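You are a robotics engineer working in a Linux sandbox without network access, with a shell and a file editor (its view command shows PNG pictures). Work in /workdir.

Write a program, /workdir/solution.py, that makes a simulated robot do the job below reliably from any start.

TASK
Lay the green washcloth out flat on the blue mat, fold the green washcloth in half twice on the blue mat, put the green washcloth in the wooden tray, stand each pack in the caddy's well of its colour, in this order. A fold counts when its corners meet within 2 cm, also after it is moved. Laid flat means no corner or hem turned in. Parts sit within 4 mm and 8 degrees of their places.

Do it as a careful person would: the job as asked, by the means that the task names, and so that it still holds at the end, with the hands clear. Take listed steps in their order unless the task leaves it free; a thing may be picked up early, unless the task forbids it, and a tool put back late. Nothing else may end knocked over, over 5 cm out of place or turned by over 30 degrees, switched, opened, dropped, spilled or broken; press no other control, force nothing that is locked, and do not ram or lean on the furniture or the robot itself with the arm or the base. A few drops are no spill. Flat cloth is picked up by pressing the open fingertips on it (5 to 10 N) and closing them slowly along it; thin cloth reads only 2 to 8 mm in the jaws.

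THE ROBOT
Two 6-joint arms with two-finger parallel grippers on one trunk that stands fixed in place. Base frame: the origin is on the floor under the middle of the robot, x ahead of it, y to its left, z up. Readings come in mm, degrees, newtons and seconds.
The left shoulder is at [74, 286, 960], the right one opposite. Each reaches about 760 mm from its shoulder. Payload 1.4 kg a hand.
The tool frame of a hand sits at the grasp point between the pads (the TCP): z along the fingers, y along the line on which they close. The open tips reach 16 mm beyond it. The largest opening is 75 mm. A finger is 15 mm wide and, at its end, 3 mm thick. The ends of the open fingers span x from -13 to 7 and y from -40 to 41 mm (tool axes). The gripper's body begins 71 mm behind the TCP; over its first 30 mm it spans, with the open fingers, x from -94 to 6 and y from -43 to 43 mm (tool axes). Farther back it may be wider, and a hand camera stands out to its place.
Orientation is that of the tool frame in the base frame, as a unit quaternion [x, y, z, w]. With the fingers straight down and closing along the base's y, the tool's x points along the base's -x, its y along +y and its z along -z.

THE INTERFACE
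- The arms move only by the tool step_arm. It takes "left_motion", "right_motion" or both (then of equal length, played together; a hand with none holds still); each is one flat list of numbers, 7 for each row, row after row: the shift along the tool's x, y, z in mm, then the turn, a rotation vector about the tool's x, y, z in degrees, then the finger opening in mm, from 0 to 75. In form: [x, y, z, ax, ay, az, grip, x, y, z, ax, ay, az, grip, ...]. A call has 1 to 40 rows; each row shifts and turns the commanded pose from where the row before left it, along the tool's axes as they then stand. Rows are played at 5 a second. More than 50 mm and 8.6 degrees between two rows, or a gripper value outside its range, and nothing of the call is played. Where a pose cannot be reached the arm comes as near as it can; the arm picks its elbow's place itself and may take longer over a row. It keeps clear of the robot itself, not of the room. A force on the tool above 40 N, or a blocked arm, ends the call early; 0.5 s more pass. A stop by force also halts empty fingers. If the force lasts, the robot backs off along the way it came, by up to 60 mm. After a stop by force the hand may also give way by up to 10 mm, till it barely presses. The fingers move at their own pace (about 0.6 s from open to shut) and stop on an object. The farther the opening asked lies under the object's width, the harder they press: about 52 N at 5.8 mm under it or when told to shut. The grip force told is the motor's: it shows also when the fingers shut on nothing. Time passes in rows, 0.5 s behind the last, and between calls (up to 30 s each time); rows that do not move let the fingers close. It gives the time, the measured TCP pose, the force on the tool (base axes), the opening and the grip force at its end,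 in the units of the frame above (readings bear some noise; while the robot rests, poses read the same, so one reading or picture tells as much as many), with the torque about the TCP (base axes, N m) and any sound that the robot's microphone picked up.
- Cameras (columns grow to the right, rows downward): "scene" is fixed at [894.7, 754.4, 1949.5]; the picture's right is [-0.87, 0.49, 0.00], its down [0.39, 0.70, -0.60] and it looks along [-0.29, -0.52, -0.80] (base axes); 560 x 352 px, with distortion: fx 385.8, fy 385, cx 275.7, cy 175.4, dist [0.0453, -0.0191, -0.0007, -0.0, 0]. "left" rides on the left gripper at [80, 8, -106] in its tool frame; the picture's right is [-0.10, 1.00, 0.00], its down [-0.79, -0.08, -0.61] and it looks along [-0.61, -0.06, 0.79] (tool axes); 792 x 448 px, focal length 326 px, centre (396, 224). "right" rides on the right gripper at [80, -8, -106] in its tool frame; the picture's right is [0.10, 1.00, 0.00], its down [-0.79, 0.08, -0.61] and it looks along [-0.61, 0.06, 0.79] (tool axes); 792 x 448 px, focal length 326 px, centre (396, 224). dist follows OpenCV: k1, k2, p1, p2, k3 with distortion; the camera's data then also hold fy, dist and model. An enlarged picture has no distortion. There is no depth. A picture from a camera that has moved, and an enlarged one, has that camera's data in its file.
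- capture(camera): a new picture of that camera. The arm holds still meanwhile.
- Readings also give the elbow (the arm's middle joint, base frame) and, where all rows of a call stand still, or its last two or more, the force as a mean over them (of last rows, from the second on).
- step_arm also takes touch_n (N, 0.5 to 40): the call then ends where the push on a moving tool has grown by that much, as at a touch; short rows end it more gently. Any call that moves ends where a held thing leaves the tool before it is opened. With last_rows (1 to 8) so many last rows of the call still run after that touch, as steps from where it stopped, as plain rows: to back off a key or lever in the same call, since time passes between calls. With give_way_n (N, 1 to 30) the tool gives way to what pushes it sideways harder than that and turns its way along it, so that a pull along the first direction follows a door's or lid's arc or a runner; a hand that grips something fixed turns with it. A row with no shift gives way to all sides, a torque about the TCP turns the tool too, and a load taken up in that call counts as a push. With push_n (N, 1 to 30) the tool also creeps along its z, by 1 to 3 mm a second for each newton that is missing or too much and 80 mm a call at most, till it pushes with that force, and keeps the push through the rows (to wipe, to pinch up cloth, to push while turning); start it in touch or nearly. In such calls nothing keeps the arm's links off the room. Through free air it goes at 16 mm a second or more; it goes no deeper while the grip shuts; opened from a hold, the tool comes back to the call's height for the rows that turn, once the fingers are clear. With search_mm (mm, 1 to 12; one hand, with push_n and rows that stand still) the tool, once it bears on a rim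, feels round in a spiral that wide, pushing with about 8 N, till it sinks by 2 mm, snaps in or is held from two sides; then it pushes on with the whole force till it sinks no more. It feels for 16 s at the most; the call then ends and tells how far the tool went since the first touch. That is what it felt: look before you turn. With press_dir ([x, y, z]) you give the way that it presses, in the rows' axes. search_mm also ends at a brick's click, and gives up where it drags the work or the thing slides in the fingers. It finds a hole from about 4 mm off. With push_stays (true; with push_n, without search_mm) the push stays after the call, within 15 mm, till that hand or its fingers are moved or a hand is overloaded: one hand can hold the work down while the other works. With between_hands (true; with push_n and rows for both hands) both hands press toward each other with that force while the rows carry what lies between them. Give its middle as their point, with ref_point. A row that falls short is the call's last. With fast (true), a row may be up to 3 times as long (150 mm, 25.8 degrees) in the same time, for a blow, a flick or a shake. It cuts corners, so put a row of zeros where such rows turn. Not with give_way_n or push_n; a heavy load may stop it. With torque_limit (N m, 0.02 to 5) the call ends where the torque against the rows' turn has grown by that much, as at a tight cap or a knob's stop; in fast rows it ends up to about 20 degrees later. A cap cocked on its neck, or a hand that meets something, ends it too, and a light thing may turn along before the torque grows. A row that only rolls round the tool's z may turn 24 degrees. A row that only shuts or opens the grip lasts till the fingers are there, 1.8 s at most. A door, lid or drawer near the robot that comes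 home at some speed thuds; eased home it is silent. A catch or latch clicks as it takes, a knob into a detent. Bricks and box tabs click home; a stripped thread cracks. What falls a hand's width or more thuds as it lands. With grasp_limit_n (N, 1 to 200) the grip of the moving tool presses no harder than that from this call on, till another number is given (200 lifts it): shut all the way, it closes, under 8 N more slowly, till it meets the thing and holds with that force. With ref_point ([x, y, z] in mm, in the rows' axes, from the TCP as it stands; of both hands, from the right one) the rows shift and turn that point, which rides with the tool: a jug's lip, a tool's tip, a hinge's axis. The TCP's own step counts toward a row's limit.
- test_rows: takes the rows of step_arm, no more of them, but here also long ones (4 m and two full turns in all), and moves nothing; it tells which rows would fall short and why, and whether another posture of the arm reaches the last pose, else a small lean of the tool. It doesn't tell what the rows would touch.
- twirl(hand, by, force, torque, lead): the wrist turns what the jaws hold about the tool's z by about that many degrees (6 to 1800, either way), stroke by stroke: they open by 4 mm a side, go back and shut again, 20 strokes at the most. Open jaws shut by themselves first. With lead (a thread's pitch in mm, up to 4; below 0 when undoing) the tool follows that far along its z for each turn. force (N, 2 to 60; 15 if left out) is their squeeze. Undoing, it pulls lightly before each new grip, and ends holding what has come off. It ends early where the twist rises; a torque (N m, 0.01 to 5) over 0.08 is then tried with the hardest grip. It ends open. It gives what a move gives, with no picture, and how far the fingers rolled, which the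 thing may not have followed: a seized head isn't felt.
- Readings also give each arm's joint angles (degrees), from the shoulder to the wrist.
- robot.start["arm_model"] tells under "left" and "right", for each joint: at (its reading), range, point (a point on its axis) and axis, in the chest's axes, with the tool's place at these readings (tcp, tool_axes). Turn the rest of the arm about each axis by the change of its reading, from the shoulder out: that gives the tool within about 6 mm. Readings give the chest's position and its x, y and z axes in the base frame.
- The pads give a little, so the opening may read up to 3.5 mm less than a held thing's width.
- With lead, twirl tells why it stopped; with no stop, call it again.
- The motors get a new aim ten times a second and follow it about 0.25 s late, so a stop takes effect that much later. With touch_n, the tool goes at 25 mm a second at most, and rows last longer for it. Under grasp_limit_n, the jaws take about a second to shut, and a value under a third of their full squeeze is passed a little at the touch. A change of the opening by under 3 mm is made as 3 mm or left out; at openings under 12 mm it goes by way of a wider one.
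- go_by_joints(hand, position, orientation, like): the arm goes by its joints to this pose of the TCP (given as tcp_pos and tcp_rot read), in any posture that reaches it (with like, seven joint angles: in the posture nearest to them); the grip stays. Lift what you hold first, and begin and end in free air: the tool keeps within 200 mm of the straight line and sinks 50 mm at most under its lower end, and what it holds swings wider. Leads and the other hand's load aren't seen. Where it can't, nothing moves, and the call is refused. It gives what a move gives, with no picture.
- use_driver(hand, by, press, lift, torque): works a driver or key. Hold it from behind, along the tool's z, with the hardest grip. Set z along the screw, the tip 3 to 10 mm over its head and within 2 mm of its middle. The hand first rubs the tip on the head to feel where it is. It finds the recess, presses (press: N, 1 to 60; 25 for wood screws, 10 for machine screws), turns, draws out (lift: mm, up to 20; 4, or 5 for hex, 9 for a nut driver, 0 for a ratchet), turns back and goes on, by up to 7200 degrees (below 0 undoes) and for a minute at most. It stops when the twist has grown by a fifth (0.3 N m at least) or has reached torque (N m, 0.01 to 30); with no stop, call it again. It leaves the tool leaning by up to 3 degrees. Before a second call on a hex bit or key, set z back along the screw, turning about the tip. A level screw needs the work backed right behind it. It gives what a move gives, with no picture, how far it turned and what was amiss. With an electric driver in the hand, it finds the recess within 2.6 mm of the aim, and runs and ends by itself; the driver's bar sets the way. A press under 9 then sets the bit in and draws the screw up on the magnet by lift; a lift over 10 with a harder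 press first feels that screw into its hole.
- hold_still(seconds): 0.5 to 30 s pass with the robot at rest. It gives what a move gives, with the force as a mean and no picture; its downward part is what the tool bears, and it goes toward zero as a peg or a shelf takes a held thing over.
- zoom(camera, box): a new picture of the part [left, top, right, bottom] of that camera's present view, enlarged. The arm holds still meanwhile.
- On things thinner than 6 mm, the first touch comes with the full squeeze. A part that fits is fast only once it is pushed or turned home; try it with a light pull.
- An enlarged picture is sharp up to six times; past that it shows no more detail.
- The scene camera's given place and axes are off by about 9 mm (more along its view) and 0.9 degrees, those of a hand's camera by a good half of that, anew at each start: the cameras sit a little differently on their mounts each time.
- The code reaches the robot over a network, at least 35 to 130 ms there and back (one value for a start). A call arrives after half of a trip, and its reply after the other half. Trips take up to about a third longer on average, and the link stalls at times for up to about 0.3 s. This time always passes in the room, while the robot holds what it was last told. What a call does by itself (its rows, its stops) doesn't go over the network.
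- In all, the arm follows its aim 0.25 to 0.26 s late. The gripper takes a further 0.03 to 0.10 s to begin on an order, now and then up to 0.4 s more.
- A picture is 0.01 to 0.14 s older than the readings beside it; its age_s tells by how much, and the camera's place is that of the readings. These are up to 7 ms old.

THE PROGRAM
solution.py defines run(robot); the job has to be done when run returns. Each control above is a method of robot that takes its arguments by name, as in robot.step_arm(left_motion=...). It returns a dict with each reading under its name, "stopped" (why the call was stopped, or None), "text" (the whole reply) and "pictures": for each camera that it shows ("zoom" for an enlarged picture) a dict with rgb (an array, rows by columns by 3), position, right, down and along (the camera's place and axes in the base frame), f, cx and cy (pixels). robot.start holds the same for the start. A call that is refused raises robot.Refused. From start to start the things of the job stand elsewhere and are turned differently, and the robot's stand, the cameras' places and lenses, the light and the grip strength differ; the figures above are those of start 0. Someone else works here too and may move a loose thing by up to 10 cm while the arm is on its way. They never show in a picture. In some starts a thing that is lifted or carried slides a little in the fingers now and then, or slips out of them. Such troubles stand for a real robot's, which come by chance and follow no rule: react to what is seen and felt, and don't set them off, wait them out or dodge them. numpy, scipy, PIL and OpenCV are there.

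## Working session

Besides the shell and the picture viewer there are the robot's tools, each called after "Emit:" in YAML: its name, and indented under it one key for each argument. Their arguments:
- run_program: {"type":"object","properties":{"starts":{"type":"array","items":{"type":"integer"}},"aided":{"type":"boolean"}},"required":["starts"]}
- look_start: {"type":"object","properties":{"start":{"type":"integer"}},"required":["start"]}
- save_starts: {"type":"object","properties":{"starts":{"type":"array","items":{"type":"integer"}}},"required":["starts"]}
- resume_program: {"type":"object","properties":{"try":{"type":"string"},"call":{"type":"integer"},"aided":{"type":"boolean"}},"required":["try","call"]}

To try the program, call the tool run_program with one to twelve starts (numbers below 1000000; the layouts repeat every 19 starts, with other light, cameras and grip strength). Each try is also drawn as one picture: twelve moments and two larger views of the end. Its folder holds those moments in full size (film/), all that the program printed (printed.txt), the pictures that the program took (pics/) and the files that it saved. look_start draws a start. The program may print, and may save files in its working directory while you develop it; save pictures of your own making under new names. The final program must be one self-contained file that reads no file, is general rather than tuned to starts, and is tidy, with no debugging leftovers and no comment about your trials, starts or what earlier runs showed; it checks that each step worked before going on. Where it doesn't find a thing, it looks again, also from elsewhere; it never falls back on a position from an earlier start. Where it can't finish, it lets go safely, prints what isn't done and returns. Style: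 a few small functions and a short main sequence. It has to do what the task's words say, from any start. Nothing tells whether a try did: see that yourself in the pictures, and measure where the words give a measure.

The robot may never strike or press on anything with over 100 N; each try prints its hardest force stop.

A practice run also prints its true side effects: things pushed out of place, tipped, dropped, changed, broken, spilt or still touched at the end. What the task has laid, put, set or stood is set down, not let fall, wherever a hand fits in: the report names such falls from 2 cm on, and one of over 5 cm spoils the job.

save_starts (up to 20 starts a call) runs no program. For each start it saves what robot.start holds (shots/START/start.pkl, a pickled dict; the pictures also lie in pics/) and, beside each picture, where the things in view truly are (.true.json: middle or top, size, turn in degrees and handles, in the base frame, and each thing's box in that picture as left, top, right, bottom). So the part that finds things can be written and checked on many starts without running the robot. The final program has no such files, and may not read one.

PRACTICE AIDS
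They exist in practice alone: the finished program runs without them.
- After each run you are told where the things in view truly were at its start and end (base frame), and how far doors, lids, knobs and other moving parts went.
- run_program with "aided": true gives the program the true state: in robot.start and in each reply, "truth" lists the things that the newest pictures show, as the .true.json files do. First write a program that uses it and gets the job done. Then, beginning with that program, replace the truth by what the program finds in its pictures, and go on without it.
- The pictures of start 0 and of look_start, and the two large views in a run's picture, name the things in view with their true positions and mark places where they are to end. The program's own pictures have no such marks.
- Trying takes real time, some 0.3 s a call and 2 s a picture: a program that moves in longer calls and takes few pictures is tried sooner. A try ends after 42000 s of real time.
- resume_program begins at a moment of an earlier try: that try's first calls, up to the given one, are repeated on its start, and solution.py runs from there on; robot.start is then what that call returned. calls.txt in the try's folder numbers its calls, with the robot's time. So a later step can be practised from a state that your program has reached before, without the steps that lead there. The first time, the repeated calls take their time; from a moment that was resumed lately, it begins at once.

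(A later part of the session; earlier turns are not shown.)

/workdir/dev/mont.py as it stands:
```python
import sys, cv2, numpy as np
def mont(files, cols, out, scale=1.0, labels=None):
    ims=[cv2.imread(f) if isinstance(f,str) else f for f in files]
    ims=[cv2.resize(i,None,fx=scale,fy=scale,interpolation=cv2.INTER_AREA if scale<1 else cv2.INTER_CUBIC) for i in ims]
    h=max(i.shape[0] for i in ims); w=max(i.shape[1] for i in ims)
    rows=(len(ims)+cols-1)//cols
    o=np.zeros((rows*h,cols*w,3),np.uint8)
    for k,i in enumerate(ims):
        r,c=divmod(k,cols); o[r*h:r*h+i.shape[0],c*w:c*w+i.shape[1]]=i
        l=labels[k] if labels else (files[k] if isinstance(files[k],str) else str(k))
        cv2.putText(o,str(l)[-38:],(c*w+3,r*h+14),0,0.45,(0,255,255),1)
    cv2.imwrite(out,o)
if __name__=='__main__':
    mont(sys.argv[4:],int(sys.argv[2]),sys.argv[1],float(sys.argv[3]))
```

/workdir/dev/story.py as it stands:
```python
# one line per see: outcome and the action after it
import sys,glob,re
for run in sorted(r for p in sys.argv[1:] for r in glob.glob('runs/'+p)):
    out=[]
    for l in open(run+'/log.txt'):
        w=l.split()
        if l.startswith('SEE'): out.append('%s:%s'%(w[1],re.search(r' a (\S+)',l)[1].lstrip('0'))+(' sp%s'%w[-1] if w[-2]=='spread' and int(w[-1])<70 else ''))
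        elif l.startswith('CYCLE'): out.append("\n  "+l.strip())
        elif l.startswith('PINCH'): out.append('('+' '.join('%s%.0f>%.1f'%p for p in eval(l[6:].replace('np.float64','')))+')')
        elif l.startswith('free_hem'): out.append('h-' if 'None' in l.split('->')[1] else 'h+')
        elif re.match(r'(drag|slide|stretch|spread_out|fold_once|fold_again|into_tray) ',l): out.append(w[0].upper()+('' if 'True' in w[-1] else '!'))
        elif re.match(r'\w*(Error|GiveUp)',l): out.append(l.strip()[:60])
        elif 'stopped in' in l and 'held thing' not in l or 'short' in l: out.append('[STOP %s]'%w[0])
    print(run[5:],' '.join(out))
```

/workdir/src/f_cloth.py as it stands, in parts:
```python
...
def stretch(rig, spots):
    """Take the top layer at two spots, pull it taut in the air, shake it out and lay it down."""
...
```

Emit:
run_program:
  starts: [3,10,0,17]
  aided: true

```text
start 3: the program ran to its end; ended at 757 s after 363 calls; force stops 0; side effects: wash towel is still touched; picture: runs/083_start3/film.png
truly, at the start (base frame, mm): green washcloth middle [453.0, 415.0, 755.0], its own corners [[533.0, 416.0, 765.0], [523.0, 341.0, 743.0], [454.0, 293.0, 743.0], [347.0, 500.0, 744.0]], 46% lying open; blue mat top [528.0, 50.0, 741.0], turned -90.0 degrees; towel basket top [742.0, 369.0, 745.0], turned -102.0 degrees; baby shampoo bottle middle [441.0, -255.0, 795.0], turned -49.0 degrees; hair rinse bottle middle [472.0, -399.0, 790.0], turned 119.0 degrees; curl spray can middle [412.0, -330.0, 792.0], turned 169.0 degrees; hair butter jar middle [332.0, -356.0, 767.0], turned -20.0 degrees; scalp oil bottle middle [394.0, -392.0, 775.0], turned -177.0 degrees; hair foam bottle middle [351.0, -229.0, 782.0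], turned 165.0 degrees; white hair wash caddy middle [588.0, -260.0, 755.0], turned -90.0 degrees
truly, at the end (base frame, mm): green washcloth middle [436.0, 81.0, 745.0], its own corners [[547.0, -55.0, 745.0], [364.0, -38.0, 744.0], [316.0, 204.0, 745.0], [563.0, 203.0, 744.0]], 85% lying open; blue mat top [528.0, 50.0, 741.0], turned -90.0 degrees; towel basket top [742.0, 369.0, 745.0], turned -102.0 degrees; baby shampoo bottle middle [441.0, -255.0, 795.0], turned -49.0 degrees; hair rinse bottle middle [472.0, -399.0, 790.0], turned 119.0 degrees; curl spray can middle [412.0, -330.0, 792.0], turned 169.0 degrees; hair butter jar middle [332.0, -356.0, 767.0], turned -20.0 degrees; hair foam bottle middle [351.0, -229.0, 782.0], turned 165.0 degrees; white hair wash caddy middle [588.0, -260.0, 755.0], turned -90.0 degrees; wooden tray middle [742.0, 369.0, 760.0], turned -102.0 degrees
EXC time limit

start 10: the program ran to its end; ended at 756 s after 346 calls; force stops 0; side effects: wash towel is still touched; picture: runs/083_start10/film.png
truly, at the start (base frame, mm): green washcloth middle [384.0, 284.0, 755.0], its own corners [[459.0, 289.0, 771.0], [459.0, 212.0, 743.0], [385.0, 157.0, 743.0], [272.0, 369.0, 744.0]], 48% lying open; blue mat top [478.0, -100.0, 741.0], turned -90.0 degrees; towel basket top [657.0, 241.0, 745.0], turned -116.0 degrees; baby shampoo bottle middle [362.0, -326.0, 795.0], turned 29.0 degrees; hair rinse bottle middle [347.0, -442.0, 790.0], turned -17.0 degrees; curl spray can middle [272.0, -307.0, 792.0], turned 62.0 degrees; hair butter jar middle [315.0, -528.0, 767.0], turned -25.0 degrees; scalp oil bottle middle [284.0, -359.0, 775.0], turned -90.0 degrees; hair foam bottle middle [391.0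, -552.0, 782.0], turned 150.0 degrees; white hair wash caddy middle [538.0, -410.0, 755.0], turned -90.0 degrees; wooden tray middle [657.0, 241.0, 760.0], turned -116.0 degrees
truly, at the end (base frame, mm): green washcloth middle [322.0, -53.0, 990.0], its own corners [[355.0, 103.0, 1016.0], [308.0, -108.0, 979.0], [358.0, -188.0, 993.0], [354.0, -43.0, 879.0]], 26% lying open; blue mat top [478.0, -100.0, 741.0], turned -90.0 degrees; towel basket top [657.0, 241.0, 745.0], turned -116.0 degrees; baby shampoo bottle middle [362.0, -326.0, 795.0], turned 29.0 degrees; hair rinse bottle middle [347.0, -442.0, 790.0], turned -17.0 degrees; curl spray can middle [272.0, -307.0, 792.0], turned 62.0 degrees; hair butter jar middle [315.0, -528.0, 767.0], turned -25.0 degrees; scalp oil bottle middle [284.0, -359.0, 775.0], turned -90.0 degrees; hair foam bottle middle [391.0, -552.0, 782.0], turned 150.0 degrees; white hair wash caddy middle [538.0, -410.0, 755.0], turned -90.0 degrees
EXC time limit

start 0: the program ran to its end; ended at 764 s after 349 calls; force stops 0; side effects: wash towel is still touched; picture: runs/083_start0/film.png
truly, at the start (base frame, mm): green washcloth middle [509.0, 242.0, 756.0], its own corners [[581.0, 235.0, 762.0], [576.0, 175.0, 744.0], [522.0, 122.0, 750.0], [416.0, 325.0, 744.0]], 42% lying open; blue mat top [578.0, -100.0, 741.0], turned -90.0 degrees; towel basket top [782.0, 207.0, 745.0], turned -103.0 degrees; baby shampoo bottle middle [371.0, -461.0, 795.0], turned 174.0 degrees; hair rinse bottle middle [669.0, -570.0, 790.0], turned -144.0 degrees; curl spray can middle [480.0, -338.0, 792.0], turned 32.0 degrees; hair butter jar middle [407.0, -554.0, 767.0], turned -141.0 degrees; scalp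 oil bottle middle [413.0, -333.0, 775.0], turned -147.0 degrees; hair foam bottle middle [460.0, -412.0, 782.0], turned -41.0 degrees
truly, at the end (base frame, mm): green washcloth middle [351.0, -139.0, 847.0], its own corners [[355.0, -182.0, 788.0], [346.0, -142.0, 1027.0], [432.0, -156.0, 801.0], [404.0, -53.0, 751.0]], 22% lying open; blue mat top [578.0, -100.0, 741.0], turned -90.0 degrees; towel basket top [782.0, 207.0, 745.0], turned -103.0 degrees; baby shampoo bottle middle [371.0, -461.0, 795.0], turned 174.0 degrees; hair rinse bottle middle [669.0, -570.0, 790.0], turned -144.0 degrees; curl spray can middle [480.0, -338.0, 792.0], turned 32.0 degrees; hair butter jar middle [407.0, -554.0, 767.0], turned -141.0 degrees; scalp oil bottle middle [413.0, -333.0, 775.0], turned -147.0 degrees; hair foam bottle middle [460.0, -412.0, 782.0], turned -41.0 degrees; yellow toddler t-shirt middle [597.0, 541.0, 760.0], its own corners (two of the hem, then the upper outer ends) [[552.0, 563.0, 741.0], [584.0, 559.0, 742.0], [535.0, 572.0, 743.0], [627.0, 488.0, 741.0]], the middle of its top edge [604.0, 611.0, 742.0], 28% lying open
EXC time limit

start 17: the program ran to its end; ended at 627 s after 315 calls; force stops 0; side effects: none; picture: runs/083_start17/film.png
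truly, at the start (base frame, mm): green washcloth middle [439.0, 270.0, 754.0], its own corners [[523.0, 257.0, 750.0], [484.0, 188.0, 744.0], [343.0, 147.0, 743.0], [364.0, 400.0, 743.0]], 54% lying open; blue mat top [528.0, -100.0, 741.0], turned -90.0 degrees; towel basket top [761.0, 214.0, 745.0], turned -120.0 degrees; baby shampoo bottle middle [407.0, -476.0, 795.0], turned 48.0 degrees; hair rinse bottle middle [475.0, -429.0, 790.0], turned -8.0 degrees; curl spray can middle [423.0, -338.0, 792.0], turned 132.0 degrees; hair butter jar middle [352.0, -406.0, 767.0], turned -1.0 degrees; scalp oil bottle middle [318.0, -312.0, 775.0], turned 162.0 degrees; hair foam bottle middle [349.0, -549.0, 782.0], turned -160.0 degrees; white hair wash caddy middle [588.0, -410.0, 755.0], turned -90.0 degrees
truly, at the end (base frame, mm): green washcloth middle [427.0, -54.0, 745.0], its own corners [[390.0, -176.0, 750.0], [359.0, 73.0, 750.0], [545.0, 75.0, 744.0], [544.0, -183.0, 744.0]], 84% lying open; blue mat top [528.0, -100.0, 741.0], turned -90.0 degrees; towel basket top [761.0, 214.0, 745.0], turned -120.0 degrees; baby shampoo bottle middle [407.0, -476.0, 795.0], turned 48.0 degrees; hair rinse bottle middle [475.0, -429.0, 790.0], turned -8.0 degrees; curl spray can middle [423.0, -338.0, 792.0], turned 132.0 degrees; hair butter jar middle [352.0, -406.0, 767.0], turned -1.0 degrees; scalp oil bottle middle [318.0, -312.0, 775.0], turned 162.0 degrees; hair foam bottle middle [349.0, -549.0, 782.0], turned -160.0 degrees; white hair wash caddy middle [588.0, -410.0, 755.0], turned -90.0 degrees; wooden tray middle [761.0, 214.0, 760.0], turned -120.0 degrees
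EXC time limit
```

```bash
cd /workdir && python3 dev/story.py '083*'
```

```text
083_start0 1:.48 (l50>3.7) DRAG 2:.86 (l48>3.1 r48>4.1) SPREAD_OUT 3:.98 (l48>4.1 r48>3.7) SPREAD_OUT 4:.99 
  CYCLE pad (l48>5.1 r48>4.1) h- h- h- h+ h- FOLD_ONCE 5:.52 SLIDE FOLD_AGAIN! 6:.51 (r54>6.8) FOLD_AGAIN 7:.29 sp23 (r30>3.7) DRAG 8:.35 SLIDE 9:.41 (l30>5.8 r30>2.7) (l25>2.7) SPREAD_OUT STRETCH 10:.78 (l48>3.7 r48>4.4) SPREAD_OUT 11:.99 
  CYCLE heap (r56>4.1) 12:.27 (r50>6.1) DRAG 13:.31 (l50>6.8) DRAG 14:.44 (l30>2.0 r30>0.0) (r35>0.0) (r39>0.0) (r42>2.0) RuntimeError: time limit
083_start10 1:.52 (l50>4.1) DRAG 2:.81 (l48>4.8 r48>2.6) SPREAD_OUT 3:.97 (l48>3.7 r48>4.1) SPREAD_OUT 4:.98 (l48>3.2 r48>2.6) SPREAD_OUT 5:.99 SLIDE 6:.99 
  CYCLE pad (l48>4.2 r48>3.4) h- h+ h+ FOLD_ONCE 7:.51 SLIDE FOLD_AGAIN! 8:.50 (r54>7.0) [STOP #197] FOLD_AGAIN 9:.29 sp20 (r30>0.0) (r35>3.6) DRAG 10:.45 SLIDE 11:.44 (l30>2.2 r30>4.9) SPREAD_OUT STRETCH 12:.58 (l30>3.6 r30>3.7) SPREAD_OUT STRETCH 13:.60 (l30>5.4 r30>0.0) (l25>4.8 r35>0.0) (r39>0.0) (r42>3.6) RuntimeError: time limit
083_start17 1:.62 (l48>3.7 r48>3.7) SPREAD_OUT 2:.99 
  CYCLE strip (l48>3.7 r48>4.0) h+ h+ FOLD_ONCE 3:.52 (l30>7.1 r30>5.0) (l25>5.3) SPREAD_OUT STRETCH 4:.54 (l30>7.8 r30>3.1) (l25>0.0) (l29>5.0) SPREAD_OUT STRETCH 5:.54 (l30>7.1 r30>4.3) (l25>0.0) (l29>7.4) (l26>7.1) (l23>7.8) SPREAD_OUT STRETCH 6:.55 (r30>3.7) DRAG 7:.54 SLIDE 8:.55 (l30>4.3 r30>3.4) SPREAD_OUT STRETCH 9:.41 (l30>3.7 r30>3.7) SPREAD_OUT STRETCH RuntimeError: time limit
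083_start3 1:.50 (l50>3.9) DRAG 2:.82 (l48>4.7 r48>3.5) SPREAD_OUT 3:.98 
  CYCLE heap (r56>3.9) 4:.23 (l50>8.6) DRAG 5:.31 (l30>6.2 r30>3.1) (l25>3.9) SPREAD_OUT STRETCH 6:1.01 SLIDE 7:1.00 
  CYCLE pad (l48>4.3 r48>3.5) h- h+ h- FOLD_ONCE 8:.51 (l54>5.1) FOLD_AGAIN! 9:.50 (l54>5.9) FOLD_AGAIN 10:.29 sp11 (l30>3.9) DRAG 11:.38 SLIDE 12:.36 (l30>4.3 r30>2.7) SPREAD_OUT STRETCH 13:.96 (l48>4.3 r48>3.9) SPREAD_OUT 14:.97 (l48>3.9 r48>3.9) SPREAD_OUT 15:.87 (l48>5.9 r48>5.1) SPREAD_OUT 16:.86 (l30>3.5 r30>4.7) RuntimeError: time limit
```

```bash
cd /workdir
python3 dev/mont.py /tmp/a.png 8 0.5 runs/083_start17/t_0[3-9].png runs/083_start3/t_1[1-6].png runs/083_start10/t_0[3-6].png runs/083_start10/t_1[0-3].png runs/083_start0/t_0[389].png runs/083_start0/t_1[0-4].png; grep -h '#197' runs/083_start10/log.txt | cut -c1-260; grep -hE '^SEE (3|4|5) ' runs/083_start10/log.txt | cut -c1-180;  grep -hE '^SEE 3 ' runs/083_start0/log.txt | cut -c1-180; grep -hE '^SEE (6|13|14) ' runs/083_start3/log.txt | cut -c1-180
```

```text
  #197 t=370.7 rt=3.1 step_arm 10  r:[315.1, 8.7, 799.3] F[-1.0, -3.6, 0.6] w35.7 right hand out of reach, approached as far as the arm can: row 4 (row 4: the arm would meet the robot's body; short by 4.0 mm and 0.0 degrees)
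SEE 3 S([421.9, -65.7] [255.3, 257.2] yaw -2.5 a 0.97 u 0) views 3 lack 9.2 fill 0.951 [[298, 60], [541, 57], [542, -201], [287, -184]] [750.0, 748.0, 747.0, 748.0] 0.96 spread 357
SEE 4 S([411.9, -71.9] [259.9, 258.1] yaw 1.5 a 0.98 u 0) views 3 lack 29.0 fill 0.939 [[329, 44], [536, 55], [542, -193], [288, -203]] [744.0, 745.0, 744.0, 747.0] 0.95 spread 358
SEE 5 S([399.7, -57.7] [260.2, 256.0] yaw 7.4 a 0.99 u 0) views 2 lack 10.5 fill 0.955 [[258, 49], [501, 83], [542, -171], [289, -201]] [743.0, 744.0, 745.0, 748.0] 0.98 spread 359
SEE 3 S([520.5, -82.7] [260.4, 257.9] yaw -0.6 a 0.98 u 0) views 2 lack 32.1 fill 0.944 [[389, 43], [590, 17], [641, -210], [390, -209]] [750.0, 744.0, 744.0, 744.0] 0.96 spread 35
SEE 6 S([440.3, 119.6] [260.5, 259.7] yaw 11.6 a 1.01 u 0) views 2 lack 9.0 fill 0.960 [[290, 219], [532, 269], [592, 18], [338, -28]] [739.0, 743.0, 745.0, 747.0] 1.0 spread 363
SEE 13 S([458.8, 71.5] [259.9, 256.6] yaw -3.1 a 0.96 u 0) views 2 lack 12.3 fill 0.924 [[580, -62], [322, -37], [338, 204], [582, 197]] [747.0, 743.0, 766.0, 744.0] 0.95 spread 36
SEE 14 S([483.3, 49.5] [257.8, 256.9] yaw 2.1 a 0.97 u 0) views 2 lack 10.6 fill 0.945 [[614, -72], [358, -78], [346, 166], [597, 186]] [747.0, 744.0, 758.0, 744.0] 0.97 spread 358
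```

View /tmp/a.png

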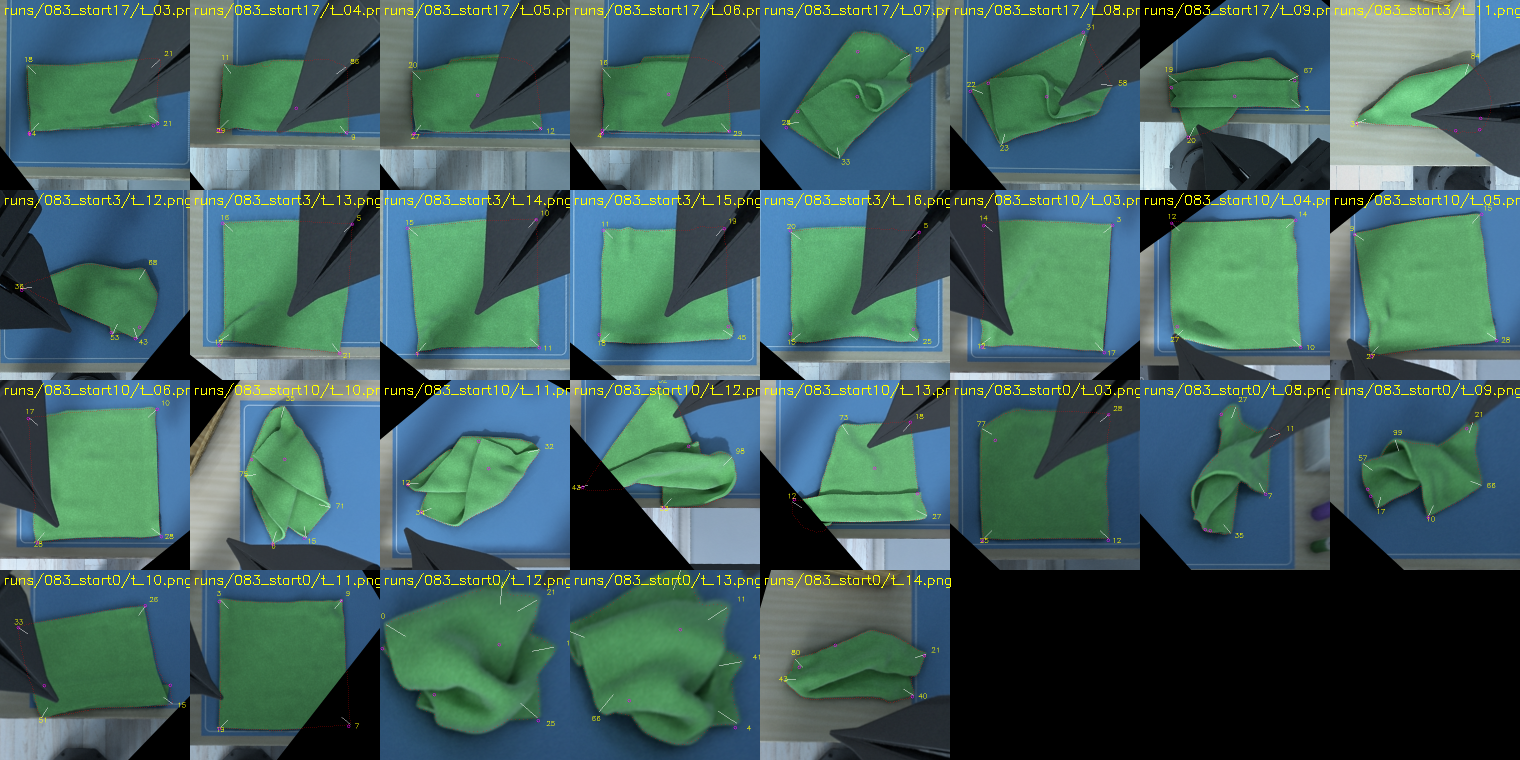

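```bash
cd /workdir && wc -l src/*.py && ls runs | tail -8
```

```text
   425 src/a_core.py
   181 src/b_calib.py
    86 src/c_room.py
    88 src/c_sight.py
   144 src/d_pinch.py
   229 src/e_clothsight.py
   434 src/f_cloth.py
   223 src/g_packsight.py
   289 src/h_packs.py
    29 src/i_main.py
  2128 total
082_start12
082_start14
082_start4
082_start9
083_start0
083_start10
083_start17
083_start3
```

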